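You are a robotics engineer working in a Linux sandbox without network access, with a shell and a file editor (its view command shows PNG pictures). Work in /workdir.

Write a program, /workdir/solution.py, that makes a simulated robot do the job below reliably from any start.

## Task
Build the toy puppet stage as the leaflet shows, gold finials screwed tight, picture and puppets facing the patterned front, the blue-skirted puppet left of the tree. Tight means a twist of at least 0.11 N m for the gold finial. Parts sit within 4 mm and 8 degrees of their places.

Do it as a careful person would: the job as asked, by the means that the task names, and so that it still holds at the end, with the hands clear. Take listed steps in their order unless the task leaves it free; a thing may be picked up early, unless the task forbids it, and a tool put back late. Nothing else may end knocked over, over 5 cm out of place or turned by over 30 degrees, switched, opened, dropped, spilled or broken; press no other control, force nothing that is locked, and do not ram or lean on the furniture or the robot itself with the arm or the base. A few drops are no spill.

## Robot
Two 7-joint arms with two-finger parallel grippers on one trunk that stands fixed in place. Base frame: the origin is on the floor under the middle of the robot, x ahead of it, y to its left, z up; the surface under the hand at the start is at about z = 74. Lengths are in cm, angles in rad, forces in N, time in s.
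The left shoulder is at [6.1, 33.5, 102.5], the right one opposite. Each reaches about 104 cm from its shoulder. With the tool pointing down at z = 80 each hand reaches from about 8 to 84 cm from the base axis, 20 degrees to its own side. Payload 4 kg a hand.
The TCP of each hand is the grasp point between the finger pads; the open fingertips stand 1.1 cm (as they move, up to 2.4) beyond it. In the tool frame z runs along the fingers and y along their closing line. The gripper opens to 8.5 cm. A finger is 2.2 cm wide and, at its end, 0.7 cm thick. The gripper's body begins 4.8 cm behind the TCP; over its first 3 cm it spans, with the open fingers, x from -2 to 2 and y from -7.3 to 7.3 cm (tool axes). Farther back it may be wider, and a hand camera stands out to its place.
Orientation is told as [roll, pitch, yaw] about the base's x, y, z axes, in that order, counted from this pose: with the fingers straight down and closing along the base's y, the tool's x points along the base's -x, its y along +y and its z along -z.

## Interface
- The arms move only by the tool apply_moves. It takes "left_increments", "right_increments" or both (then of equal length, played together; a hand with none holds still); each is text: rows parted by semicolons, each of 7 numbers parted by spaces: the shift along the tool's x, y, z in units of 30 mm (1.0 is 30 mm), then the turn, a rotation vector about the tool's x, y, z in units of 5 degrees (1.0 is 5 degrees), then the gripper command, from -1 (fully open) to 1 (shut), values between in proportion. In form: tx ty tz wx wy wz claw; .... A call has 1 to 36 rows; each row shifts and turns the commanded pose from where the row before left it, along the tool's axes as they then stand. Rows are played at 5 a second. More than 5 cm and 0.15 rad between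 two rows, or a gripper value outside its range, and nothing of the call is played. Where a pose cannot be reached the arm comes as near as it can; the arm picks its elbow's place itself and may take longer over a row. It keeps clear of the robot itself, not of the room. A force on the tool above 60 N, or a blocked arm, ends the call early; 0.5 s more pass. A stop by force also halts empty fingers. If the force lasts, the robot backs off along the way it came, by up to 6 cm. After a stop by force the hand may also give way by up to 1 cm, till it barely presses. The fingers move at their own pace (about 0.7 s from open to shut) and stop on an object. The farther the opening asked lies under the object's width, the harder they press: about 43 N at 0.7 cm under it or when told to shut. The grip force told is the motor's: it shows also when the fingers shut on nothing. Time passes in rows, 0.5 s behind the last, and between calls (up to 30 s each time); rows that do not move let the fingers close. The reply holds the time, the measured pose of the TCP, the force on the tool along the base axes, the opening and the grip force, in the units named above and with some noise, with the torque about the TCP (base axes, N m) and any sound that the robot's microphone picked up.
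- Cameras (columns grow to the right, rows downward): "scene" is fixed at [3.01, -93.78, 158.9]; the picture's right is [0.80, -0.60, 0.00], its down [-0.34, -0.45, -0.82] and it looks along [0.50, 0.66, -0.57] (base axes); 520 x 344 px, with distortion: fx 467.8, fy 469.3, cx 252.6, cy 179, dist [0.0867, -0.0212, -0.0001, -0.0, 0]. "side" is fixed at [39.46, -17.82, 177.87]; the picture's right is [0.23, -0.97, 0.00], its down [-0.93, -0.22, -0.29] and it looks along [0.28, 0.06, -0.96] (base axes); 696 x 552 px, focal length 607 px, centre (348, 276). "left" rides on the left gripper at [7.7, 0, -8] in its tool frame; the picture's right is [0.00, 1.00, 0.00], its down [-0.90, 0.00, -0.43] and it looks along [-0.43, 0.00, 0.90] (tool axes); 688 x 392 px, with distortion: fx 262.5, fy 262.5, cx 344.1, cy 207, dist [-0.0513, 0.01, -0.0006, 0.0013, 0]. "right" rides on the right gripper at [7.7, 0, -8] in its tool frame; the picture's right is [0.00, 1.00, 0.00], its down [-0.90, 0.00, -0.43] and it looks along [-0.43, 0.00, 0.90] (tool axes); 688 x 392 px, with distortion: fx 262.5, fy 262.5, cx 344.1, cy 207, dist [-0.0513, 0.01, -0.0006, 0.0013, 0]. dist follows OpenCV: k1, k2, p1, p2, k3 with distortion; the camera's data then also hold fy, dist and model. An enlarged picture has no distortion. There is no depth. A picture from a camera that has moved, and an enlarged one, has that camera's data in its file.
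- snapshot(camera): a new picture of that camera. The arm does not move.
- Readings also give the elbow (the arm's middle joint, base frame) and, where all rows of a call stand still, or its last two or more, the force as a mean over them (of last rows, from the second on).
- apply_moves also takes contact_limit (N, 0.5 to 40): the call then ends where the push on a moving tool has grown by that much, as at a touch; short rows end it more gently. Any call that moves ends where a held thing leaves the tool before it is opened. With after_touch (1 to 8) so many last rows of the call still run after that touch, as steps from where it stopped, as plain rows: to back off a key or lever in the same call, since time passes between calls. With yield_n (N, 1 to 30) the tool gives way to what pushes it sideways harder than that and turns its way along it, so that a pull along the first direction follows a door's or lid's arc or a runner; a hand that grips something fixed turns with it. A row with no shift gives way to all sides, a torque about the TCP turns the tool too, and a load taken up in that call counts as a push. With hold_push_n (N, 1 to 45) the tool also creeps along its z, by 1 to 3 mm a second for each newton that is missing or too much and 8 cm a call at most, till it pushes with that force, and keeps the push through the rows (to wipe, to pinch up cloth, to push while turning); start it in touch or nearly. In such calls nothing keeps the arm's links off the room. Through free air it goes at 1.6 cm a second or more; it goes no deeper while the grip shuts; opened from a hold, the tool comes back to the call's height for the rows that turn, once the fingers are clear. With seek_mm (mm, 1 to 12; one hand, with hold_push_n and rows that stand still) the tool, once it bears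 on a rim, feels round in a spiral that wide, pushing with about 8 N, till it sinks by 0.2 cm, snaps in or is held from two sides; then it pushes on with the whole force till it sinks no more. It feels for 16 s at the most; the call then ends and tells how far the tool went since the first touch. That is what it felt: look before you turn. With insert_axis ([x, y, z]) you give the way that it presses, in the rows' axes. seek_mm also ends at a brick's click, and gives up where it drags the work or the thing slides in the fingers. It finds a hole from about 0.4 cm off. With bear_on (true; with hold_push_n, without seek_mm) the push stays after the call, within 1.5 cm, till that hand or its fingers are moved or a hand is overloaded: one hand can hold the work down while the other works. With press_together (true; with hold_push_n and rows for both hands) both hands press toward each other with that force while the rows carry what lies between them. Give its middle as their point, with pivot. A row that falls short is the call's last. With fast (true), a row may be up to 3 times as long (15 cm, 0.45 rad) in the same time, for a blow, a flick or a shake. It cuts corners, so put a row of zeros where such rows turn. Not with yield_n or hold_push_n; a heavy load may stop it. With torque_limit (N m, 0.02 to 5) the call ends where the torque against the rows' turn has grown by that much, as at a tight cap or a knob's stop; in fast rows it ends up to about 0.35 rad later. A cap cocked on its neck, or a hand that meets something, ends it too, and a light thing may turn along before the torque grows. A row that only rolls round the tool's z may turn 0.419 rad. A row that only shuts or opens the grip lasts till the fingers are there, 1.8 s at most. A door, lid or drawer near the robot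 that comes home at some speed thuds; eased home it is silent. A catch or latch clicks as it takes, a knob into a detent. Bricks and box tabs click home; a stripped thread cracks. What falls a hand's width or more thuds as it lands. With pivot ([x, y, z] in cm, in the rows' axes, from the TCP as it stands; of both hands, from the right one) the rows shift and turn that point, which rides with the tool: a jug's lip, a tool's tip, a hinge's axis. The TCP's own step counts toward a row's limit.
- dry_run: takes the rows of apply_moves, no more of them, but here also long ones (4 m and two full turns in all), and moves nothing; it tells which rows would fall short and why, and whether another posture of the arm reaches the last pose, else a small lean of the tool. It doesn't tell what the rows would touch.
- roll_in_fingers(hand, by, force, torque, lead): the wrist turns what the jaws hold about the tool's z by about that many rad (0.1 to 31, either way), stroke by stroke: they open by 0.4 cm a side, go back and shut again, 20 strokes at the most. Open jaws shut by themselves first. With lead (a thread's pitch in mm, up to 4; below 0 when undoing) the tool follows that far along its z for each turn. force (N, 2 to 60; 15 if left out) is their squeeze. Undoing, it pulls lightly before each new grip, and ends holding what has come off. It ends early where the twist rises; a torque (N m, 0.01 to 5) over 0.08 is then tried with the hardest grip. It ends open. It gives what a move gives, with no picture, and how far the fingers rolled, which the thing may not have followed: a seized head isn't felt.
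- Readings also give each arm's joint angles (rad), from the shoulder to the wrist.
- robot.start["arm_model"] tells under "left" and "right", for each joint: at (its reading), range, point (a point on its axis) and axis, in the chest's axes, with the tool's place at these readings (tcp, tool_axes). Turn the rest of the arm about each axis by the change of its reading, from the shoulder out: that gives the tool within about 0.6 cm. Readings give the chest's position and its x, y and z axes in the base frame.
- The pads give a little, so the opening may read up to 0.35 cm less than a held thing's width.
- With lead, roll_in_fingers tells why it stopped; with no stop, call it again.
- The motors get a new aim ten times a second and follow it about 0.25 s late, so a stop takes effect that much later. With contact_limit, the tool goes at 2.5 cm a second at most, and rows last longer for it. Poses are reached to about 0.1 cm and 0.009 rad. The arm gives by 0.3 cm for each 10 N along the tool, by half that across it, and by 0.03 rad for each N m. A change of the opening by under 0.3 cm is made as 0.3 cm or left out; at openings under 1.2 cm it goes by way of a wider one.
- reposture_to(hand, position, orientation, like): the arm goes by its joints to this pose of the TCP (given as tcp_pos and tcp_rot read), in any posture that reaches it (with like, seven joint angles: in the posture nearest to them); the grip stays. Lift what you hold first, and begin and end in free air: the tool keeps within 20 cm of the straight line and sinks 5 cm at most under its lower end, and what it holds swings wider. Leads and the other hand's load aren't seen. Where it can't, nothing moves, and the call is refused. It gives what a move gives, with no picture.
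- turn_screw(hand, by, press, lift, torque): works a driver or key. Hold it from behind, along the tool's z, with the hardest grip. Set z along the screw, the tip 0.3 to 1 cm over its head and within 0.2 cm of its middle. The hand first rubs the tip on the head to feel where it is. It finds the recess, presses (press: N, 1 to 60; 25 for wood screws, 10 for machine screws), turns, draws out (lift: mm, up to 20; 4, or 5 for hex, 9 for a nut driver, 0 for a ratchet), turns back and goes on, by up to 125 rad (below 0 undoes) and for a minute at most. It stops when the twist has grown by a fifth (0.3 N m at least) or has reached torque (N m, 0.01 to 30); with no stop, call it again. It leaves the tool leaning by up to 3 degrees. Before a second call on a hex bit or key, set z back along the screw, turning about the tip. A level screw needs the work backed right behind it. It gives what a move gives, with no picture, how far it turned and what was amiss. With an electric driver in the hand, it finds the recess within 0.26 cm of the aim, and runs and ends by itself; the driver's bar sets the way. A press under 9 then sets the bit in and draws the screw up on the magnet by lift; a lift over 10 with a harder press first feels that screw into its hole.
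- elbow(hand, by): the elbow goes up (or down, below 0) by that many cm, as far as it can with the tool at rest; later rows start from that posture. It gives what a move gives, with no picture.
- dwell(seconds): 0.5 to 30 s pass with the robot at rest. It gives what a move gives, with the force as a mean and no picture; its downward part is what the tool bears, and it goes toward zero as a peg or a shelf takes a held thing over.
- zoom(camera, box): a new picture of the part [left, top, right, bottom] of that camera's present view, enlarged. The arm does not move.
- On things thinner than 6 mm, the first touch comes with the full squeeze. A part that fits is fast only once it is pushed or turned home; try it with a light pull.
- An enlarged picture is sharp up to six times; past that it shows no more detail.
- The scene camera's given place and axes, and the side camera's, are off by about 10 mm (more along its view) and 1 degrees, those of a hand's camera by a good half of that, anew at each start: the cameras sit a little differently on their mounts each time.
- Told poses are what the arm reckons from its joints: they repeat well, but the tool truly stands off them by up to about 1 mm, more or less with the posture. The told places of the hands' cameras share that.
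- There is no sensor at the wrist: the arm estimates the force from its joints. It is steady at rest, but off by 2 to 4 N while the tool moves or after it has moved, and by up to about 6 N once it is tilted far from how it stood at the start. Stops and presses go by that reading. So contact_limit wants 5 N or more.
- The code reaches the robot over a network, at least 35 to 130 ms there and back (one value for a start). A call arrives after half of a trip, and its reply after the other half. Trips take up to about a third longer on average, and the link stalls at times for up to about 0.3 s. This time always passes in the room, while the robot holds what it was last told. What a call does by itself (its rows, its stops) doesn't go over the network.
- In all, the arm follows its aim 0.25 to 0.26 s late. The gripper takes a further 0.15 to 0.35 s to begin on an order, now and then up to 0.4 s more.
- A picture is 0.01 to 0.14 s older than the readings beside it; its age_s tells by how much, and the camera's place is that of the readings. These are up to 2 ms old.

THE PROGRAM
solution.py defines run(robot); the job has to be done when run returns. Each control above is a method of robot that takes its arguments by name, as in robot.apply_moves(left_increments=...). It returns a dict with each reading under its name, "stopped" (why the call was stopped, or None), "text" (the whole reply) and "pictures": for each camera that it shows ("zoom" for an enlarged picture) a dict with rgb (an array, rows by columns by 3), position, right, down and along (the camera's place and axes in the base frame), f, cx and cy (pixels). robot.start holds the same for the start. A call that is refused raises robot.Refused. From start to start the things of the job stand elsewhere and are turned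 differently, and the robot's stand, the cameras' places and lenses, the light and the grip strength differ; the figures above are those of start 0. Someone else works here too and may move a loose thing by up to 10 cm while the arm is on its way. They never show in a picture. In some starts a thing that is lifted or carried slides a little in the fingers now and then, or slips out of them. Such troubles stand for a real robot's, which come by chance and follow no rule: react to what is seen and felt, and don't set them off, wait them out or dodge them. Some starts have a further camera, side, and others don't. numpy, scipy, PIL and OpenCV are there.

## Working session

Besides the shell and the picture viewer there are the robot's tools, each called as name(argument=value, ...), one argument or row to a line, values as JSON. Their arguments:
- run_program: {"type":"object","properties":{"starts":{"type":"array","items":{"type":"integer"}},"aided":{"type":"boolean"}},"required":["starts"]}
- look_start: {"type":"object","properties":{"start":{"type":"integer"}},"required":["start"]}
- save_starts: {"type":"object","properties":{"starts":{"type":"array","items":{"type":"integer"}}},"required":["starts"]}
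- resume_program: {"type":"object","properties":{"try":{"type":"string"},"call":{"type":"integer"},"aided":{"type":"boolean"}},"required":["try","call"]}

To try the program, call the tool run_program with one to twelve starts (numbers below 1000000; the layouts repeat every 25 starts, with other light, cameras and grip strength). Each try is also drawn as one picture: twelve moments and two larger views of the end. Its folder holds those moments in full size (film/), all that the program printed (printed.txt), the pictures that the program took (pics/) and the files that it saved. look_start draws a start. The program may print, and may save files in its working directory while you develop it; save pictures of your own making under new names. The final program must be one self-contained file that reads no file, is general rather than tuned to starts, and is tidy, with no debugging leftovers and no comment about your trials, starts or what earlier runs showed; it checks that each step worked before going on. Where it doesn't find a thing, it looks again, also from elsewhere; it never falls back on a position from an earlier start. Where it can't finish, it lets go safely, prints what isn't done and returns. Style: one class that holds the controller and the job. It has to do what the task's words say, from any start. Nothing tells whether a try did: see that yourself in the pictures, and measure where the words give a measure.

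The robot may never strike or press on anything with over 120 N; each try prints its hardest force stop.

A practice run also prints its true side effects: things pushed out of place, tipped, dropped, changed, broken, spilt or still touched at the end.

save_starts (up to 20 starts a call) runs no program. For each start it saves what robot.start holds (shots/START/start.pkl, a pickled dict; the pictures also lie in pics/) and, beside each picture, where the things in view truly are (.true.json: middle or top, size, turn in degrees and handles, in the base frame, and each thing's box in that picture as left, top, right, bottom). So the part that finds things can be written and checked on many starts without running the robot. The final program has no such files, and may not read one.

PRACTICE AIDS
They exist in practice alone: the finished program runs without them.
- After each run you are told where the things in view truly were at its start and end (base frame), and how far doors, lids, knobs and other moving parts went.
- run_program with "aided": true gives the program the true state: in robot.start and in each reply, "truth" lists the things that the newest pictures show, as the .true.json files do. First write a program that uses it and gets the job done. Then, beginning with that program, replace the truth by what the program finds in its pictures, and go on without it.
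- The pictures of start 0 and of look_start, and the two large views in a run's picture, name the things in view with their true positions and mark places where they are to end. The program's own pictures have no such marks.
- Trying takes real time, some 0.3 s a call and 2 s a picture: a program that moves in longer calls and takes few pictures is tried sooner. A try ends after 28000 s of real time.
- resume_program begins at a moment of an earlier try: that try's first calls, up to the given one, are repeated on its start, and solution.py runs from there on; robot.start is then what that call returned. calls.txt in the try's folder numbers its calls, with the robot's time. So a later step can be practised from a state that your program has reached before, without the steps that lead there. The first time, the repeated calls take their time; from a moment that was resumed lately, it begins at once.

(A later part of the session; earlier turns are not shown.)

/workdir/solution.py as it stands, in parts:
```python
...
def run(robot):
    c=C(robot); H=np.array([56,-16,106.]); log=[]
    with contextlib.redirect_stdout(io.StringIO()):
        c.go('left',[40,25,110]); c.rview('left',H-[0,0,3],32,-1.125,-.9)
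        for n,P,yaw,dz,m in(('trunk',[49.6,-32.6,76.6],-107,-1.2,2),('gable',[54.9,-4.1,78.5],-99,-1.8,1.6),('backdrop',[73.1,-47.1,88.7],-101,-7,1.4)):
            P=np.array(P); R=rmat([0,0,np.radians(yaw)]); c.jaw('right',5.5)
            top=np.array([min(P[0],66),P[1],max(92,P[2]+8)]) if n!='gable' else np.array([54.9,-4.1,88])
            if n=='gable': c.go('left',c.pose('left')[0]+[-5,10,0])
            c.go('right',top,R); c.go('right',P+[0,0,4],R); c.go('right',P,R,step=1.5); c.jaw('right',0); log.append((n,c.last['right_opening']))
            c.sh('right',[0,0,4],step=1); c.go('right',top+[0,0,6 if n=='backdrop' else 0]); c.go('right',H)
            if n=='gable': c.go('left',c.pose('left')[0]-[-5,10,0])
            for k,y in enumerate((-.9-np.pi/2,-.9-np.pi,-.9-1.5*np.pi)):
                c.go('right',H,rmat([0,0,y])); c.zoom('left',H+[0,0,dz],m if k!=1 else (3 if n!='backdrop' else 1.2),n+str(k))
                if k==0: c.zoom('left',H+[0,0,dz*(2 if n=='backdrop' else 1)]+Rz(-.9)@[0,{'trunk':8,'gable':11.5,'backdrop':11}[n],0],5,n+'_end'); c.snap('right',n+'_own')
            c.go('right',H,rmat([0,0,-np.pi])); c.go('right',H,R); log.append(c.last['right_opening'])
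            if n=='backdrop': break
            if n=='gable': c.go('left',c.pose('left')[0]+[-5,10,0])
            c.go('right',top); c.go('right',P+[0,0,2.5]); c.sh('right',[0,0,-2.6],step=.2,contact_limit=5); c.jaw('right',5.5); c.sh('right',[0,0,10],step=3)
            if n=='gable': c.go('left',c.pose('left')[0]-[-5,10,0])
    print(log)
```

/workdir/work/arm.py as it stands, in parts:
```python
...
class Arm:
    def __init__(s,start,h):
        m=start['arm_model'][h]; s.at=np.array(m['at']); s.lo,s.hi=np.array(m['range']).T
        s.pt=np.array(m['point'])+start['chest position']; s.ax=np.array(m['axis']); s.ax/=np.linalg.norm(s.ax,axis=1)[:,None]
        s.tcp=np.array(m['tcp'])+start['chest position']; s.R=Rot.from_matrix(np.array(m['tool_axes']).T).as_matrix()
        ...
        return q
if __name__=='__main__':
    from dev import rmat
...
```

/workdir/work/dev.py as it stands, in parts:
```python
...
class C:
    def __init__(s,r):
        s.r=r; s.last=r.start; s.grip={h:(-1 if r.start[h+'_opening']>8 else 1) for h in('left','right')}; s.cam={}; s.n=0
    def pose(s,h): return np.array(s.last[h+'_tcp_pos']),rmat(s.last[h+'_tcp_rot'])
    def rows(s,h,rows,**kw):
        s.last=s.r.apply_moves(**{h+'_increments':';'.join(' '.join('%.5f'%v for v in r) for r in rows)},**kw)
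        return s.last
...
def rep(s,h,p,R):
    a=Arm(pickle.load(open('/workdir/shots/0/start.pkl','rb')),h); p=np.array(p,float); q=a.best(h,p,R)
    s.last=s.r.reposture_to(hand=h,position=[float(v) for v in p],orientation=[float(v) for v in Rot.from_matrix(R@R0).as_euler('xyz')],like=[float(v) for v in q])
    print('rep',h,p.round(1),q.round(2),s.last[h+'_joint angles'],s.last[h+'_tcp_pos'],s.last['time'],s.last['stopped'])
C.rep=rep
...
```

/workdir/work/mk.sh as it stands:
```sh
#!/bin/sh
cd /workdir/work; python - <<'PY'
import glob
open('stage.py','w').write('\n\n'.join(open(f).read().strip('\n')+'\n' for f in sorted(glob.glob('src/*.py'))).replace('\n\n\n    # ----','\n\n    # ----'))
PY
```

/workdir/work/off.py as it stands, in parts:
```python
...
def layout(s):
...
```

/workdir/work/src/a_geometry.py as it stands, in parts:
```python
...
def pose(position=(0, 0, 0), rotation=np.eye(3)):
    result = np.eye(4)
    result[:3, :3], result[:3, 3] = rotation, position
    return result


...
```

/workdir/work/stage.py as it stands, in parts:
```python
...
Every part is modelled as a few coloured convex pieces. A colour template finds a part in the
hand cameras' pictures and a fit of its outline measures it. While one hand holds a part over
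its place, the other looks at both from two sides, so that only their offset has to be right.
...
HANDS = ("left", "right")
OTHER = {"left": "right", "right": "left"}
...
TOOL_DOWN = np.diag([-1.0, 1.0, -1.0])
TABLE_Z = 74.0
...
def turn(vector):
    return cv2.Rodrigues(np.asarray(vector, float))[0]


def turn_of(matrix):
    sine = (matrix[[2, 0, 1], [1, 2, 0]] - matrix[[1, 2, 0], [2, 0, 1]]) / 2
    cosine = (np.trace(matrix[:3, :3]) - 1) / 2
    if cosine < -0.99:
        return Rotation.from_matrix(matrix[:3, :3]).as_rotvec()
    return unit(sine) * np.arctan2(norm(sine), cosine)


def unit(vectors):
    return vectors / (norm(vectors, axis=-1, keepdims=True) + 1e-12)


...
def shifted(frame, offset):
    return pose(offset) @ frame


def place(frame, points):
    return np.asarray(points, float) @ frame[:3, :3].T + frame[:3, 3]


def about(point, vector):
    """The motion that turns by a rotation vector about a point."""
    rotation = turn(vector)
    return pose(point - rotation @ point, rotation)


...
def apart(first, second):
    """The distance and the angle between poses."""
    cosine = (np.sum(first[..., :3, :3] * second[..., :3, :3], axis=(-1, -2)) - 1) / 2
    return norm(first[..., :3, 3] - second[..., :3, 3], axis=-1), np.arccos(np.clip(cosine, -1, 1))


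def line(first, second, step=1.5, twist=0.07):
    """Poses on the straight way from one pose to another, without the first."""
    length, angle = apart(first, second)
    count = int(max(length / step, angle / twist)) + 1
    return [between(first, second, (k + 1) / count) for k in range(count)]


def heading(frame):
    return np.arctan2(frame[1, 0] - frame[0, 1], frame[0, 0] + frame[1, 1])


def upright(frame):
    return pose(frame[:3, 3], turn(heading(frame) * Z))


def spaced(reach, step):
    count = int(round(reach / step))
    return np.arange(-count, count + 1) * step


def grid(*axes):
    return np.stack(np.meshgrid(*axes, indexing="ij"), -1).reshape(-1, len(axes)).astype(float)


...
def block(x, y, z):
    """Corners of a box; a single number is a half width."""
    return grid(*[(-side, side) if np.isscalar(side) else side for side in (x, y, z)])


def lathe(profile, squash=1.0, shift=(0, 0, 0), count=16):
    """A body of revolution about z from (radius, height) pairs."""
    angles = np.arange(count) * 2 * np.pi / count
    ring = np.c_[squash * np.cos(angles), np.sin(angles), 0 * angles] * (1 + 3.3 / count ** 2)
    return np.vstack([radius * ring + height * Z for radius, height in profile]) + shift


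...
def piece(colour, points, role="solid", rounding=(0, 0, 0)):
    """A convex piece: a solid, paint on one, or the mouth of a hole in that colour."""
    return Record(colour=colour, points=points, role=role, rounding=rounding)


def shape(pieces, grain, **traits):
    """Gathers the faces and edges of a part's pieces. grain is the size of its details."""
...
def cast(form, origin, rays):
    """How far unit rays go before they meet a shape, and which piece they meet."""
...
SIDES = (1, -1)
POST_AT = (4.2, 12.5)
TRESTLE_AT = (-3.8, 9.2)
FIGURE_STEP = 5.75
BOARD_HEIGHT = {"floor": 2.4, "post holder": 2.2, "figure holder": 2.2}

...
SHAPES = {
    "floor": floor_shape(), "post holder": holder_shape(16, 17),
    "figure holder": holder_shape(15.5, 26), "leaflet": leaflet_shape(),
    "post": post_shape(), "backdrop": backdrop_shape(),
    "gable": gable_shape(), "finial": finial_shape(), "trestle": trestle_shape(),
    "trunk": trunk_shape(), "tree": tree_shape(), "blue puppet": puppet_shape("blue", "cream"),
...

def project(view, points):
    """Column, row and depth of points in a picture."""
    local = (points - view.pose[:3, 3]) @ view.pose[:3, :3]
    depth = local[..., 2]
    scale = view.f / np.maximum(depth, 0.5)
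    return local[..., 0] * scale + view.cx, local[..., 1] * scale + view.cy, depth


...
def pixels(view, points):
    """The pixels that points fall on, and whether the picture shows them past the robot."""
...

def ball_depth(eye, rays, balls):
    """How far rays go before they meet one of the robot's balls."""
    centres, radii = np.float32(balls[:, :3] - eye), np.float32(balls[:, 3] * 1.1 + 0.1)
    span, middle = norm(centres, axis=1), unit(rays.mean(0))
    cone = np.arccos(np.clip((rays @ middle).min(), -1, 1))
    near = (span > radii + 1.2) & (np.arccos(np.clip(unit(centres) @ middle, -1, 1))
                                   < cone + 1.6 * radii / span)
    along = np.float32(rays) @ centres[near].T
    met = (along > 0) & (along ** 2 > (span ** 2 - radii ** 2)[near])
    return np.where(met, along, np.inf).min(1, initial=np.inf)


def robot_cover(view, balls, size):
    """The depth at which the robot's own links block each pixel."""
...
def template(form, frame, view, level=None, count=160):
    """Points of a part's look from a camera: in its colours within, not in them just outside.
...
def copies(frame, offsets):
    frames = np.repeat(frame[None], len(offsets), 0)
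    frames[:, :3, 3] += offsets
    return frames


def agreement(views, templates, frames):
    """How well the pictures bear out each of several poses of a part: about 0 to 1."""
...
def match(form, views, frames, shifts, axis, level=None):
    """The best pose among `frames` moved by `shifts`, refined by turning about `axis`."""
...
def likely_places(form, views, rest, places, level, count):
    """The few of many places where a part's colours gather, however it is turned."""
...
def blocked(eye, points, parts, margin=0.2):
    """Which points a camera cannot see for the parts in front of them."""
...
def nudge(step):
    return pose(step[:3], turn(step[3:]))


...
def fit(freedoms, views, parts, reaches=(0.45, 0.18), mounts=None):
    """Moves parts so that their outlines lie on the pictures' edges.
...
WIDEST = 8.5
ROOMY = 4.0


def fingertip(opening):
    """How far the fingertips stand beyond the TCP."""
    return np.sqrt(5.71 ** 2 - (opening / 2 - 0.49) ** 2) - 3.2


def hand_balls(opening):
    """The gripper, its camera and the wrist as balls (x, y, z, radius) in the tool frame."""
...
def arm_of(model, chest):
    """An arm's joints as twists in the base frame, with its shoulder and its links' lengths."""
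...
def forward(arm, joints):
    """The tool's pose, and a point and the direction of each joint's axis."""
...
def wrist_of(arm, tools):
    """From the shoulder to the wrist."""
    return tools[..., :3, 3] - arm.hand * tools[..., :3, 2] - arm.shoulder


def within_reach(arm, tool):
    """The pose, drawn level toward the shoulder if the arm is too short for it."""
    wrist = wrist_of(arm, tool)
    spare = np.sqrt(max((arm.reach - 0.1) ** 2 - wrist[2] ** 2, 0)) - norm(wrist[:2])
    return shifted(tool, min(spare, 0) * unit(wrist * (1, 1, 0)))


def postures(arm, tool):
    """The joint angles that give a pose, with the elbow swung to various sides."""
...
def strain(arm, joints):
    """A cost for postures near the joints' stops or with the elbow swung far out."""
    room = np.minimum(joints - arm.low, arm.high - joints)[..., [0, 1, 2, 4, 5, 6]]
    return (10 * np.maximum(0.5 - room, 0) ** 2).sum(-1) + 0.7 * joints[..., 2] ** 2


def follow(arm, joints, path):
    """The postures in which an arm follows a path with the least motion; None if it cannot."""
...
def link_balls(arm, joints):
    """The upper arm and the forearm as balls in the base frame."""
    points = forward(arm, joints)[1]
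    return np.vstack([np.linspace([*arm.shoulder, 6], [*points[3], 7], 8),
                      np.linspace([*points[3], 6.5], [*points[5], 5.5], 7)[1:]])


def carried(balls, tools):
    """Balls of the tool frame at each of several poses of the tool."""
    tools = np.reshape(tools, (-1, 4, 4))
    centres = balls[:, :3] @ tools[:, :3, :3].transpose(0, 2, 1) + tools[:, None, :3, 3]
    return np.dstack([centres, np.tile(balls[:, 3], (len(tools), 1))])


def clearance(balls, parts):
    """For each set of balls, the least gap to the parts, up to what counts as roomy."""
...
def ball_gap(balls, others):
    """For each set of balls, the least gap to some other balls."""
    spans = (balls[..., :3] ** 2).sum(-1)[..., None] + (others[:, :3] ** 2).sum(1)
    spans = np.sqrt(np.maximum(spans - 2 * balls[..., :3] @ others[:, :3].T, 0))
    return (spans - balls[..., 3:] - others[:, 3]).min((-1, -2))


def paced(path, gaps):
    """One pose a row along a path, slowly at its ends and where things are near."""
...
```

```bash
cd /workdir/work && cat > t.py <<'EOF'
from off import *
import glob
seen=set()
for f in sorted(glob.glob('/workdir/runs/*_start0/*.pkl')):
    p=pickle.load(open(f,'rb'))
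    if 'tcp' not in p: continue
    T=[pose(*p['tcp'][h]) for h in HANDS]
    C=[inv(t)@pose(p['position'],np.c_[p['right'],p['down'],p['along']]) for t in T]
    k=np.argmin([norm(c[:3,3]) for c in C])
    if norm(C[k][:3,3])>13: continue
    key=tuple(T[k][:3,3].round(0))
    if key in seen: continue
    seen.add(key)
    d=T[k][:3,:3]@(C[k][:3,3]-[7.7,0,-8]); print(f[14:].ljust(30),HANDS[k][0],T[k][:3,3].round(1),np.round(p['position'],1),d.round(2),(C[k][:3,3]-[7.7,0,-8]).round(2))
EOF
python t.py
```

```text
004_start0/blue.pkl            r [ 53.8 -42.8  90.4] [ 43.4 -40.9  93.7] [-0.02 -0.11 -0.02] [ 0.01 -0.12  0.02]
004_start0/finial.pkl          l [53.7 14.7 83.3] [42.9 14.6 85.6] [0.11 0.02 0.  ] [-0.09  0.02  0.06]
004_start0/floor.pkl           r [ 63.4 -20.4  92.2] [ 59.7 -19.7 102.6] [-0.08 -0.13 -0.05] [ 0.03 -0.15  0.06]
004_start0/floor2.pkl          r [43.  -2.2 89.7] [32.5 -0.7 93. ] [-0.02 -0.15 -0.04] [ 0.02 -0.15  0.04]
004_start0/gable.pkl           r [58.2 -4.6 94.2] [ 54.5  -4.1 104.6] [-0.05 -0.12 -0.04] [ 0.01 -0.13  0.05]
004_start0/leaf0.pkl           r [ 66. -14. 103.] [ 55.5 -12.6 106.3] [-0.04 -0.16 -0.02] [ 0.02 -0.17  0.01]
004_start0/posts.pkl           l [ 75.6  20.9 100.3] [ 65.9  20.3 105.7] [ 0.06  0.03 -0.01] [-0.05  0.02  0.02]
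004_start0/rack.pkl            l [66.6 11.9 86.9] [57.8  6.2 90.3] [0.12 0.03 0.03] [-0.11 -0.04  0.03]
004_start0/trunk.pkl           r [ 52.8 -33.6  86.9] [ 49.3 -32.6  97.4] [-0.04 -0.14 -0.04] [-0.02 -0.15  0.03]
005_start0/cal0_0.pkl          r [ 63.2 -11.   93.7] [ 55.4 -11.2 101.7] [-0.05 -0.13 -0.04] [ 0.05 -0.13  0.04]
005_start0/cal10_0.pkl         l [ 61.4 -11.   93.2] [ 63.4 -11.  104.1] [ 0.09 -0.01 -0.01] [0.07 0.01 0.06]
005_start0/cal11_0.pkl         l [60.6 -5.8 89.7] [ 60.4  -5.6 100.8] [ 0.1   0.02 -0.02] [ 0.04 -0.08  0.06]
005_start0/cal1_0.pkl          r [ 56.7 -11.   90.7] [ 46.5 -11.2  95.1] [-0.03 -0.11 -0.04] [ 0.04 -0.11  0.03]
005_start0/cal2_0.pkl          r [66.2 -9.6 92. ] [ 61.4  -4.8 100.7] [-0.04 -0.13 -0.04] [-0.07 -0.12  0.03]
005_start0/cal3_0.pkl          r [67.4 -7.5 92. ] [67.3  0.1 99.9] [-0.04 -0.17 -0.03] [-0.17 -0.04  0.03]
005_start0/cal4_0.pkl          r [ 67.7 -10.8  92.3] [ 71.7  -6.5 101.6] [-0.04 -0.12 -0.06] [-0.12  0.05  0.04]
005_start0/cal5_0.pkl          r [ 64.2 -11.   91.9] [ 67.8 -11.1 102.4] [-0.01 -0.13 -0.02] [-0.02  0.13  0.01]
005_start0/cal6_0.pkl          r [ 58.8 -11.   89.6] [ 58.5 -11.1 100.7] [-0.04 -0.14 -0.03] [-0.05  0.14 -0.01]
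005_start0/cal8_0.pkl          l [56.9 -5.2 89.4] [47.7 -0.1 92.8] [ 0.11 -0.01  0.03] [-0.1   0.04  0.02]
005_start0/cal9_0.pkl          l [ 60.6 -14.8  90.2] [ 52.1 -19.4  95.6] [0.11 0.02 0.03] [-0.11 -0.03  0.  ]
005_start0/fing0.pkl           l [55.  15.  97.9] [ 47.4  15.  106. ] [0.11 0.01 0.04] [-0.11  0.01 -0.04]
005_start0/hand0.pkl           r [ 43.2 -10.  113. ] [ 39.2 -20.3 110.8] [-0.05 -0.13 -0.02] [ 0.09  0.   -0.1 ]
006_start0/handfront.pkl       r [ 50.8 -13.9 108.6] [ 48.5 -24.6 106.2] [-0.01 -0.13 -0.04] [ 0.1  -0.01 -0.09]
006_start0/post_grip.pkl       l [82.7 16.4 85.9] [71.8 15.5 87.2] [0.08 0.   0.03] [-0.08 -0.    0.03]
006_start0/post_own.pkl        l [ 62.   18.1 102. ] [ 51.1  18.2 103.1] [0.11 0.01 0.01] [-0.09  0.02  0.06]
006_start0/post_side.pkl       r [ 50.9 -13.6 108.5] [ 48.5 -24.4 106.2] [-0.07 -0.15 -0.03] [ 0.11  0.04 -0.12]
006_start0/post_side_tip2.pkl  r [ 51.  -13.3 108.2] [ 48.6 -24.  105.9] [-0.04 -0.1  -0.05] [ 0.1   0.01 -0.06]
007_start0/a0.pkl              l [ 69.7 -24.1  88.5] [ 58.9 -22.4  88.6] [0.11 0.01 0.03] [-0.1   0.02  0.06]
007_start0/b1.pkl              l [ 69.9 -24.1  88.5] [ 59.  -22.3  88.6] [0.12 0.03 0.02] [-0.09  0.05  0.07]
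008_start0/b1.pkl              l [ 69.3 -24.   88.2] [ 58.4 -22.2  88.3] [0.07 0.03 0.01] [-0.05  0.04  0.04]
008_start0/c0.pkl              l [ 69.7 -24.2  86.2] [ 58.9 -22.4  86.4] [0.11 0.03 0.01] [-0.08  0.04  0.07]
008_start0/c2.pkl              l [ 69.4 -24.1  86.9] [ 58.5 -22.6  87. ] [ 0.11  0.04 -0.03] [-0.05  0.05  0.09]
008_start0/c4.pkl              l [ 70.3 -24.2  85.1] [ 59.4 -22.3  85.8] [0.08 0.03 0.03] [-0.07  0.05  0.03]
008_start0/c5.pkl              l [ 69.6 -23.9  84.4] [ 58.7 -22.2  84.9] [ 0.08 -0.03  0.04] [-0.09 -0.02  0.03]
010_start0/blue_a.pkl          l [ 46.5   1.5 100.4] [40.6 10.1 96.9] [ 0.08 -0.01  0.  ] [-0.03  0.06  0.05]
010_start0/blue_own.pkl        r [ 56. -12. 102.] [ 62.3  -7.7 110. ] [-0.02 -0.14 -0.04] [-0.1   0.1   0.04]
010_start0/finial_a.pkl        r [ 48.3  -3.1 100.4] [ 42.2 -11.8  96.9] [-0.08 -0.1  -0.03] [ 0.08  0.01 -0.1 ]
010_start0/finial_own.pkl      l [60.1 14.7 84.6] [52.5 14.7 92.6] [0.12 0.02 0.01] [-0.12  0.02 -0.01]
010_start0/finial_pre.pkl      l [60.1 14.8 76.6] [52.5 14.7 84.6] [ 0.12 -0.03  0.04] [-0.12 -0.02 -0.04]
010_start0/finial_top.pkl      l [56.6 14.8 80.5] [60.3 14.7 91. ] [ 0.1  -0.01 -0.03] [0.08 0.01 0.07]
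010_start0/gable_top.pkl       l [53.4  8.2 80.5] [57.   8.3 91. ] [ 0.1  -0.02 -0.02] [0.08 0.02 0.07]
010_start0/post_top.pkl        l [78.1 16.5 97. ] [ 79.8  16.4 108. ] [ 0.1   0.01 -0.02] [ 0.07 -0.01  0.07]
010_start0/trestle_own.pkl     l [ 56.   8. 100.] [ 64.1   2.5 105.4] [ 0.06 -0.    0.03] [ 0.04 -0.03 -0.05]
010_start0/trestle_top.pkl     l [68.9 15.7 86.6] [71.8 15.7 97.3] [0.08 0.01 0.02] [ 0.08 -0.01  0.02]
011_start0/obs.pkl             l [ 55.8 -11.3 100.2] [48.  -3.9 98. ] [0.11 0.   0.03] [-0.06  0.07  0.05]
011_start0/own.pkl             r [ 69.7 -24.   97.2] [ 69.7 -16.5 105.2] [-0.02 -0.13 -0.05] [-0.13 -0.03  0.05]
017_start0/backdrop0.pkl       l [ 43.6  -0.8 106.7] [ 37.2   7.4 103.3] [ 0.1  -0.01  0.02] [-0.05  0.07  0.05]
017_start0/backdrop_own.pkl    r [ 56.  -16.  105.9] [ 61.9 -11.3 113.9] [-0.06 -0.12 -0.04] [-0.12  0.05  0.04]
017_start0/trunk0.pkl          l [ 42.7   0.8 106.5] [ 36.2   9.1 103.1] [0.1  0.01 0.03] [-0.05  0.09  0.04]
```

```bash
cd /workdir/work && cat > src/e_plan.py <<'EOF'
# ------------------------------------------------------------------------------- handling

def pinches(kind, closings, width, points, tilts, bites, lowest=-np.inf, best=0):
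    """Ways to pinch a part: tool poses in its frame, tilted from upright about the closing line.

    The fingertips reach a bite beyond a point, but no lower than `lowest`. The first closing
    line, point and bite and the tilt `best` are liked most.
    """
    grips = []
    for (c, closing), (p, point), (b, bite), tilt, side in itertools.product(
            enumerate(closings), enumerate(np.array(points, float)), enumerate(bites),
            sorted({*tilts, *np.negative(tilts)}), SIDES):
        angle = np.radians(tilt)
        along, across = turn(angle * closing) @ -Z, side * closing
        if abs(tilt) < 80:
            bite = min(bite, (point[2] - lowest - 1.1 * abs(np.sin(angle))) / np.cos(angle))
        tip = point + bite * along
        grips.append(Record(
            pose=pose(tip - fingertip(width) * along, np.c_[np.cross(across, along), across, along]),
            depth=np.clip(30 - cast(SHAPES[kind], tip - 30 * along, along[None])[0][0], 3, 8),
            width=width, cost=abs(abs(tilt) - best) / 15 + c + 0.4 * p + 0.5 * b))
    return grips


def handling(tips, depth, grips, twins=1, hover=(0, 0, 3), short=0.0):
    """How a kind of part goes in.

    Its tips sink by `depth` into their mouths, or stop `short` of that. It looks the same in
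    `twins` turns about z. It is measured at `hover` from where the tips meet the mouths.
    """
    return Record(tips=np.array(tips, float), depth=depth, grips=grips, twins=twins,
                  hover=np.array(hover, float), short=short)


def both_ends(y, z):
    return [(0, y, z), (0, -y, z)]


def puppet_handling(kind):
    return handling([(0, 0, -1.77)], 1.77,
                    pinches(kind, [Y], 1.85, [(0, 0, 6.7)], (0, 15, 30, 45), [1.4], 5.15))


HANDLING = {
    "post": handling([(0, 0, -1.7)], 1.7, pinches(
        "post", [Y, X], 2.0, [(0, 0, 9.5), (0, 0, 7), (0, 0, 12)], range(45, 136, 15), [1.8],
        best=45)),
    "backdrop": handling(both_ends(11.8, 0), 15, pinches(
        "backdrop", [X], 0.5, [(0, y, 14.8) for y in (0, 2, -2, 4, -4, 6, -6, 8, -8, 10, -10)],
        range(0, 61, 10), [3.8, 5, 6.2]), hover=(-3.5, 0, 1)),
    "gable": handling(both_ends(POST_AT[1], 0), 2.8, pinches(
        "gable", [X], 1.3, [(0, 0, 3.7)], (0, 10, 20, 30, 40), [2], 1.85), twins=2),
    "finial": handling([(0, 0, 0)], 1.2, pinches(
        "finial", [Y], 2.5, [(0, 0, 1.4)], (0, 15, 30, 40, 50), [1], 0.3), twins=12, short=0.5),
    "trestle": handling([(0, 0, -1.7)], 1.7, pinches(
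        "trestle", [Y], 1.4, [(0, 0, 2.3)], (0, 15, 30, 45), [2], 0.6), twins=2),
    "trunk": handling(both_ends(TRESTLE_AT[1], -1.35), 2.25, pinches(
        "trunk", [X], 3.3, [(0, 0, 0), (0, 3, 0), (0, -3, 0)], (0, 15, 30), [1.2], -1), twins=2),
    "tree": handling([(0, 0, -1.77)], 1.77, pinches(
        "tree", [X], 0.6, [(0, 0, 5.5)], (0, 15, 30, 45), [1.8])),
    "blue puppet": puppet_handling("blue puppet"), "red puppet": puppet_handling("red puppet"),
}

# The leaflet's steps: name, kind, place and turn on the floor, and what each tip goes into.
HALF_TURN = turn(np.pi * Z)
POSTS, TRESTLES = ("left post", "right post"), ("left trestle", "right trestle")
STEPS = [
    ("right post", "post", pose((POST_AT[0], -POST_AT[1], 0)), ["floor"]),
    ("left post", "post", pose((*POST_AT, 0), HALF_TURN), ["floor"]),
    ("backdrop", "backdrop", pose((POST_AT[0], 0, 0)), POSTS),
    ("gable", "gable", pose((POST_AT[0], 0, 15)), POSTS),
    ("right finial", "finial", pose((POST_AT[0], -POST_AT[1], 16.6)), ["right post"]),
    ("left finial", "finial", pose((*POST_AT, 16.6)), ["left post"]),
    ("right trestle", "trestle", pose((TRESTLE_AT[0], -TRESTLE_AT[1], 0)), ["floor"]),
    ("left trestle", "trestle", pose((*TRESTLE_AT, 0)), ["floor"]),
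    ("trunk", "trunk", pose((TRESTLE_AT[0], 0, 3.3)), TRESTLES),
    ("tree", "tree", pose((TRESTLE_AT[0], 0, 4.7)), ["trunk"]),
    ("blue puppet", "blue puppet", pose((TRESTLE_AT[0], FIGURE_STEP, 4.7)), ["trunk"]),
    ("red puppet", "red puppet", pose((TRESTLE_AT[0], -FIGURE_STEP, 4.7)), ["trunk"]),
]

# Where parts stand in their holders. The three figures may take their sockets in any order.
FIGURES = ("tree", "red puppet", "blue puppet")
FIGURE_SOCKETS = [pose((-4.8, y, 0)) for y in (8.5, 0, -8.5)]
PACKINGS = {
    "post holder": [{"right post": pose((5, -5, 0)), "left post": pose((5, 5, 0), HALF_TURN),
                     "right trestle": pose((-5, -5, 0)), "left trestle": pose((-5, 5, 0))}],
    "figure holder": [{"backdrop": pose((5.95, 0, -1.8)), **dict(zip(order, FIGURE_SOCKETS))}
                      for order in itertools.permutations(FIGURES)],
}

# Room that the hands keep out of, from the floor's foot: the wall, and the cabinet with its fan.
ROOM = [block((36, 60), 150, (0, 150)), block((-17, 45), (61, 110), (0, 18)),
        block((-5, 36), (62, 110), (18, 65))]
TABLE = block((-26, 60), 150, (-10, 0))

# How far things may be from where they are thought to be: along and about a frame's axes.
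SLIDING = (0.5, 0.5, 0.03, 0.001, 0.001, 0.06)
RESTING = (0.06, 0.06, 0.02, 0.001, 0.001, 0.003)
SOCKETED = (0.03, 0.03, 0.02, 0.004, 0.004, 0.03)
LOOSE = (0.3, 0.3, 0.3, 0.04, 0.04, 0.06)
PINCHED = (0.4, 0.15, 0.4, 0.02, 0.08, 0.02)
EOF
cat > src/f_job.py <<'EOF'
# -------------------------------------------------------------------------------- the job

class StageBuilder:
    """Drives both arms and builds the stage. A step that goes wrong raises RuntimeError."""

    def __init__(self, robot):
        self.robot, self.state = robot, robot.start
        chest = pose(self.state["chest position"], np.transpose(self.state["chest axes"]))
        self.arms = {hand: arm_of(self.state["arm_model"][hand], chest) for hand in HANDS}
        self.jaws = dict.fromkeys(HANDS, WIDEST)
        self.held = dict.fromkeys(HANDS)
        self.mounts = {hand: np.eye(4) for hand in HANDS}
        self.bias = {hand: np.zeros(3) for hand in HANDS}
        self.lenses, self.grey = {}, {}
        for hand in HANDS:
            picture = self.state["pictures"][hand]
            mount = inv(self.tool(hand)) @ camera_of(picture)
            self.bias[hand] = picture["position"] - place(self.tool(hand), CAMERA_AT)
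            self.lenses[hand] = Record(
                mount=pose(CAMERA_AT, mount[:3, :3]), f=picture["f"], cx=picture["cx"],
                cy=picture["cy"], size=np.array(picture["rgb"].shape[1::-1], float))
        self.table = TABLE_Z
        self.room = [self.keep_out(block((30, 150), 150, (0, TABLE_Z + 21)), np.eye(4))]
        self.parts = {name: Record(name=name, kind=kind, seat=seat, supports=supports)
                      for name, kind, seat, supports in STEPS}
        for name in ("floor", "leaflet", *PACKINGS):
            self.parts[name] = Record(name=name, kind=name, seat=np.eye(4))
        for part in self.parts.values():
            vars(part).update(form=SHAPES[part.kind], use=HANDLING.get(part.kind), pose=None,
                              base=None, done=False, fit=0.0, seen=0.0)

    @staticmethod
    def keep_out(corners, frame):
        return Record(form=shape([piece("black", corners)], 1), pose=frame)

    # ------------------------------------------------------------------------ what is where

    def tool(self, hand):
        rotation = Rotation.from_euler("xyz", self.state[hand + "_tcp_rot"]).as_matrix()
        return pose(self.state[hand + "_tcp_pos"] + self.bias[hand], rotation @ TOOL_DOWN)

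    def joints(self, hand):
        return np.array(self.state[hand + "_joint angles"])

    def camera(self, hand):
        return self.tool(hand) @ self.lenses[hand].mount @ self.mounts[hand]

    def known(self, without=None):
        return [part for part in self.parts.values()
                if part.pose is not None and part is not without]

    def group(self, base):
        """A board and the parts that stand in it."""
        return [part for part in self.known() if base.name in (part.name, part.base)]

    def load_balls(self, hand):
        """The hand and what it holds, as balls in the tool frame."""
        opening, part = self.state[hand + "_opening"], self.held[hand]
        balls = [hand_balls(width) for width in {opening, max(opening, self.jaws[hand])}]
        if part:
            balls.append(np.insert(place(part.in_hand, part.form.skin), 3, 0.1, axis=1))
        return np.vstack(balls)

    def bulk(self, hand):
        """A whole arm with its load, as a few large balls in the base frame."""
        balls = self.load_balls(hand)
        _, spread = np.unique((balls[:, :3] / 4).round(), axis=0, return_index=True)
        balls = np.vstack([balls[balls[:, 3] >= 2], balls[spread] * (1, 1, 1, 0) + (0, 0, 0, 2.5)])
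        return np.vstack([carried(balls, self.tool(hand))[0],
                          link_balls(self.arms[hand], self.joints(hand))])

    def robot_balls(self, hand):
        balls = carried(hand_balls(self.state[hand + "_opening"]), self.tool(hand))[0]
        return np.vstack([balls, link_balls(self.arms[hand], self.joints(hand))])

    # ------------------------------------------------------------------------------- moving

    def call(self, control, **arguments):
        reply = getattr(self.robot, control)(**arguments)
        self.state = reply
        for hand, part in self.held.items():
            if part and reply[hand + "_opening"] < 0.5 * part.grip.width:
                self.held[hand], part.pose = None, None
                raise RuntimeError(f"the {part.name} slipped out of the fingers")
            if part:
                part.pose = self.tool(hand) @ part.in_hand
        return reply

    def play(self, hand, poses, **limits):
        """Takes a hand through poses, one a row. Tells whether nothing stopped it."""
        claw = np.clip(1 - 2 * self.jaws[hand] / WIDEST, -1, 1)
        steps = [inv(here) @ there for here, there in zip([self.tool(hand), *poses], poses)]
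        rows = [" ".join(f"{value:.5f}" for value in (*step[:3, 3] / 3,
                                                      *np.degrees(turn_of(step)) / 5, claw))
                for step in steps + [np.eye(4)]]
        for first in range(0, len(rows), 36):
            increments = {hand + "_increments": ";".join(rows[first:first + 36])}
            if self.call("apply_moves", **increments, **limits)["stopped"]:
                return False
        return True

    def set_jaws(self, hand, opening):
        self.jaws[hand] = opening
        self.play(hand, [])

    def slide(self, hand, goal, step=0.6):
        self.play(hand, line(self.tool(hand), goal, step, step / 12))

    def feel(self, hand, goal, step=0.4):
        """Goes straight and gently toward a pose. Tells whether it got there without a touch."""
        for _ in range(8):
            before = self.tool(hand)
            if self.play(hand, line(before, goal, step, step / 12), contact_limit=TOUCH):
                return True
            if apart(before, self.tool(hand))[0] < 0.25 + step:
                break
        return False

    def settle(self, hand, goal, point):
        """Nudges the tool until a point that rides with it stands where `goal` puts it."""
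        local = place(inv(goal), point)
        for attempt in range(7):
            tool = self.tool(hand)
            error = point - place(tool, local)
            askew = apart(tool, goal)[1] > 0.009 and attempt < 2
            if not askew and norm(error * (1, 1, 0.3)) < 0.025 + 0.008 * attempt:
                return
            self.slide(hand, goal if askew else shifted(tool, error), 0.3)

    def ways(self, hand, goal):
        """Paths to a pose, quickest first: more or less raised and drawn back, and turning
        either the short way or as the joints would."""
        arm, start, joints = self.arms[hand], self.tool(hand), self.joints(hand)
        ends = postures(arm, goal)
        ends = ends[np.argsort(norm(ends - joints, axis=1) + strain(arm, ends))]
        ends = [*ends[:1], *ends[np.abs(ends - ends[:1]).max(1) > 2][:1]]
        span = apart(start, goal)[0]
        turnings = [[start, *line(start, goal)]] if ends else []
        for end in ends:
            end = follow(arm, end, [goal] * 2)
            if end is not None:
                count = int(max(norm(end[-1] - joints) / 0.06, span / 1.5)) + 2
                turnings.append([forward(arm, q)[0] for q in np.linspace(joints, end[-1], count)])
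        corners, options = np.array([start[:3, 3], goal[:3, 3]]), []
        for turning, up, back in itertools.product(turnings, (0, 4, 9, 15, 23, 32), (0, 7, 15, 26)):
            vias = np.c_[np.minimum(corners[:, 0], max(corners[:, 0].max() - back, 34)),
                         corners[:, 1], np.maximum(corners[:, 2], corners[:, 2].min() + up)]
            angle = apart(np.array(turning[1:]), np.array(turning[:-1]))[1].sum()
            length = norm(vias - corners, axis=1).sum() + norm(vias[1] - vias[0])
            options.append(((length + 12 * angle) / 22, len(options), turning, vias))
        for seconds, _, turning, vias in sorted(options):
            across = [pose(at, frame[:3, :3])
                      for at, frame in zip(np.linspace(*vias, len(turning)), turning)]
            path = line(start, across[0]) + across + line(across[-1], goal)
            yield seconds, np.array([start, *(within_reach(arm, tool) for tool in path[:-1]), goal])

    def route(self, hand, goal, then=(), alone=False, margin=2.0):
        """A clear way to a pose from which the arm can go on through `then`, or None."""
        arm, load, other = self.arms[hand], self.load_balls(hand), self.bulk(OTHER[hand])
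        obstacles, best = self.known(self.held[hand]) + self.room, None
        for seconds, path in self.ways(hand, goal):
            if best and seconds > best.cost - 1:
                break
            balls = carried(load, path)
            gaps = clearance(balls, obstacles)
            if not alone:
                gaps = np.minimum(gaps, ball_gap(balls[:, ::3], other) - 2)
            lengths, angles = apart(path[:-1], path[1:])
            gone = np.r_[0, np.cumsum(lengths + 12 * angles)]
            needed = np.minimum(gaps[0] + gone / 8, gaps[-1] + (gone[-1] - gone) / 8)
            if gaps[-1] < 0.3:
                break
            if (gaps < np.minimum(margin, needed - 0.3)).any():
                continue
            trail = follow(arm, self.joints(hand), [*path, *then])
            if trail is None:
                continue
            links = np.array([link_balls(arm, joints) for joints in trail[::-3]])
            apartness = min(ball_gap(links, other).min(),
                            ball_gap(carried(load[::3], [*path, *then]), other).min())
            if clearance(links, obstacles).min() < margin or (
                    not alone and apartness < min(3, ball_gap(links[-1:], other)[0] - 0.5, gaps[0])):
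                continue
            cost = seconds + 2 * strain(arm, trail[len(path) - 1:]).max()
            if not best or cost < best.cost:
                best = Record(cost=cost, poses=paced(path, gaps), apartness=apartness)
            if cost < seconds + 2:
                break
        return best

    def best_route(self, hand, goals, **conditions):
        """The cheapest route to one of several (cost, pose) goals."""
        start, best, tried = self.tool(hand), None, 0
        least = [cost + np.dot(apart(start, goal), (1, 12)) / 22 for cost, goal in goals]
        for k in np.argsort(least):
            if best and (least[k] > best.cost or tried > 5) or tried > 15:
                break
            cost, goal = goals[k]
            if len(postures(self.arms[hand], goal)):
                route, tried = self.route(hand, goal, **conditions), tried + 1
                if route and (not best or route.cost + cost < best.cost):
                    best, route.cost = route, route.cost + cost
        return best

    def travel(self, hand, goals, then=(), right_of_way=True):
        """Takes a hand to one of several goals; with the right of way, the other makes room."""
        route = right_of_way and self.best_route(hand, goals, then=then, alone=True)
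        if route and route.apartness < 6:
            route = self.park(OTHER[hand])
        for margin in (2.0, 0.6):
            route = route or self.best_route(hand, goals, then=then, margin=margin)
        if not route:
            raise RuntimeError(f"the {hand} hand has no clear way")
        if not self.play(hand, route.poses) or apart(self.tool(hand), route.poses[-1])[0] > 2:
            raise RuntimeError(f"the {hand} hand was held up on its way")

    def park(self, hand):
        at = self.arms[hand].shoulder + (30, 9 * np.sign(self.arms[hand].shoulder[1]), 4)
        goals = [(0, pose(at, turn(yaw * Z) @ TOOL_DOWN)) for yaw in np.arange(12) * np.pi / 6]
        self.travel(hand, goals, right_of_way=False)

    # ------------------------------------------------------------------------------ looking

    def photo(self, hand, points=None):
        """An enlarged picture of some points, or of all that a hand's camera sees."""
        lens = self.lenses[hand]
        half = middle = lens.size / 2
        if points is not None:
            view = Record(pose=self.camera(hand), **vars(lens))
            spots = np.clip(np.transpose(project(view, points)[:2]), 0, lens.size)
            half = half * np.clip((np.ptp(spots, axis=0) / lens.size).max() * 1.15 + 0.04, 1 / 6, 1)
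            middle = np.clip((spots.min(0) + spots.max(0)) / 2, half, lens.size - half)
        box = np.r_[middle - half, middle + half].tolist()
        picture = self.call("zoom", camera=hand, box=box)["pictures"]["zoom"]
        view = Record(hand=hand, pose=camera_of(picture) @ self.mounts[hand], f=picture["f"],
                      cx=picture["cx"], cy=picture["cy"], maps=None)
        view.cover = robot_cover(view, np.vstack([self.robot_balls(side) for side in HANDS]),
                                 picture["rgb"].shape[:2])
        if hand not in self.grey:
            self.grey[hand] = table_grey(view, picture["rgb"])
        view.image = np.float32(picture["rgb"] / self.grey[hand])
        return view

    def visible(self, hand, eye, marks, balls):
        """The share of some marks that a hand's camera would see from a place."""
        clear = ball_depth(eye, unit(marks - eye), balls) > norm(marks - eye, axis=1)
        return np.mean(clear & ~blocked(eye, marks, self.known(), 1.3))

    def aimed(self, hand, eye, target, roll):
        """The tool pose that has a target in the clear part of the camera's view."""
        ahead = unit(target - eye)
        right = unit(np.cross(Z, ahead))
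        rotation = np.c_[right, np.cross(ahead, right), ahead] @ turn(roll * Z) @ turn(-0.17 * X)
        return pose(eye, rotation) @ inv(self.lenses[hand].mount)

    def watch(self, hand, spots, earlier=(), slope=0.5):
        """Takes a hand to where it sees several sets of marks, across its earlier lines of sight.

        `slope` is the angle at which it had best look down.
        """
        arm, target = self.arms[hand], np.vstack(spots).mean(0)
        self.jaws[hand] = WIDEST
        balls, goals = self.robot_balls(OTHER[hand]), []
        sights = [np.eye(2) - np.outer(sight[:2], sight[:2])
                  for sight in (unit(eye - target) for eye in earlier)]
        for azimuth, rise, span in grid(np.arange(24) * np.pi / 12, slope + spaced(0.25, 0.25),
                                        (30, 40, 52)):
            sight = turn(azimuth * Z) @ (np.cos(rise), 0, np.sin(rise))
            eye = target + span * sight
            if norm(eye - arm.shoulder) > arm.reach + 15:
                continue
            tools = np.array([self.aimed(hand, eye, target, roll) for roll in spaced(2.8, 0.7)])
            spans = norm(wrist_of(arm, tools), axis=1)
            tools = tools[(spans > 30) & (spans < arm.reach - 3)]
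            seen = len(tools) and min(self.visible(hand, eye, marks, balls) for marks in spots)
            if seen > 0.3:
                knowledge = sum(sights) + 1.05 * np.eye(2) - np.outer(sight[:2], sight[:2])
                cost = (6 * np.sqrt(np.trace(inv(knowledge))) + 25 * (1 - seen) + span / 6
                        + 4 * abs(rise - slope))
                goals += [(cost, tool) for tool in tools]
        if goals:
            balls = carried(hand_balls(WIDEST)[::3], [tool for _, tool in goals])
            gaps = np.minimum(clearance(balls, self.known() + self.room),
                              ball_gap(balls, self.bulk(OTHER[hand])) - 4)
            goals = [goal for goal, gap in zip(goals, gaps) if gap > 3]
        self.travel(hand, goals, right_of_way=False)

    def overlook(self, shift=(0, 0, 0)):
        """Wide pictures from above the table's front edge, one with each hand."""
        for hand, y in zip(HANDS, (15, -35)):
            self.jaws[hand] = WIDEST
            eye = np.add((38, y, self.table + 46), shift)
            self.travel(hand, [(8 * abs(roll), self.aimed(hand, eye, eye + (28, 0, -46), roll))
                               for roll in spaced(0.6, 0.15)], right_of_way=False)
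        return [self.photo(hand) for hand in HANDS]

    def corners(self, part):
        return place(part.pose, part.form.corners)

    def search(self, part, views, places):
        """Looks for an upright part among places on the table. Tells whether it was found."""
        form, others = part.form, self.known(part)
        rest = pose((self.table - form.low[:, 2].min()) * Z)
        free = clearance(np.insert(places + (self.table + 1) * Z, 3, 0, axis=1)[:, None], others)
        places = places[free > 0.8] + rest[:3, 3]
        shifts = grid(*[spaced(1.5 + 0.25 * form.radius, form.grain)] * 2, [0])
        yaws = np.arange(form.turns) * 2 * np.pi / form.turns
        found = [match(form, views, [pose(spot, turn(yaw * Z)) for yaw in yaws], shifts, Z)
                 for spot in likely_places(form, views, np.eye(4), places, None, 3)]
        for score, part.pose in sorted(found, key=lambda entry: -entry[0]):
            if score > 0.3:
                close = [self.photo(view.hand, self.corners(part)) for view in views]
                fit([([part], part.pose, SLIDING)], close, self.known(), (1.0, 0.45, 0.2))
                if part.fit > 0.35:
                    return True
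        part.pose = None
        return False

    def find(self, names):
        """Finds parts that stand on the table, from further lookouts if need be."""
        places = grid(np.arange(40, 92, 1.0), np.arange(-66, 44, 1.0), [0])
        for shift in LOOKOUTS:
            views = self.overlook(shift)
            for name in names:
                part = self.parts[name]
                if part.pose is None and self.search(part, views, places):
                    self.orient(part, views)
            if all(self.parts[name].pose is not None for name in names):
                return
        raise RuntimeError("not found: " + ", ".join(
            name for name in names if self.parts[name].pose is None))

    def orient(self, part, views):
        """Decides which way round a part stands, and what a holder holds."""
        if part.name not in PACKINGS:
            if part.pose[0, 0] < 0 and part.name != "leaflet":
                part.pose = part.pose @ pose(rotation=HALF_TURN)
            return
        scores, options = {}, []
        for quarter, packing in itertools.product(range(4), PACKINGS[part.name]):
            frame = part.pose @ pose(rotation=turn(quarter * np.pi / 2 * Z))
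            for name, socket in packing.items():
                if (quarter, name, socket.tobytes()) not in scores:
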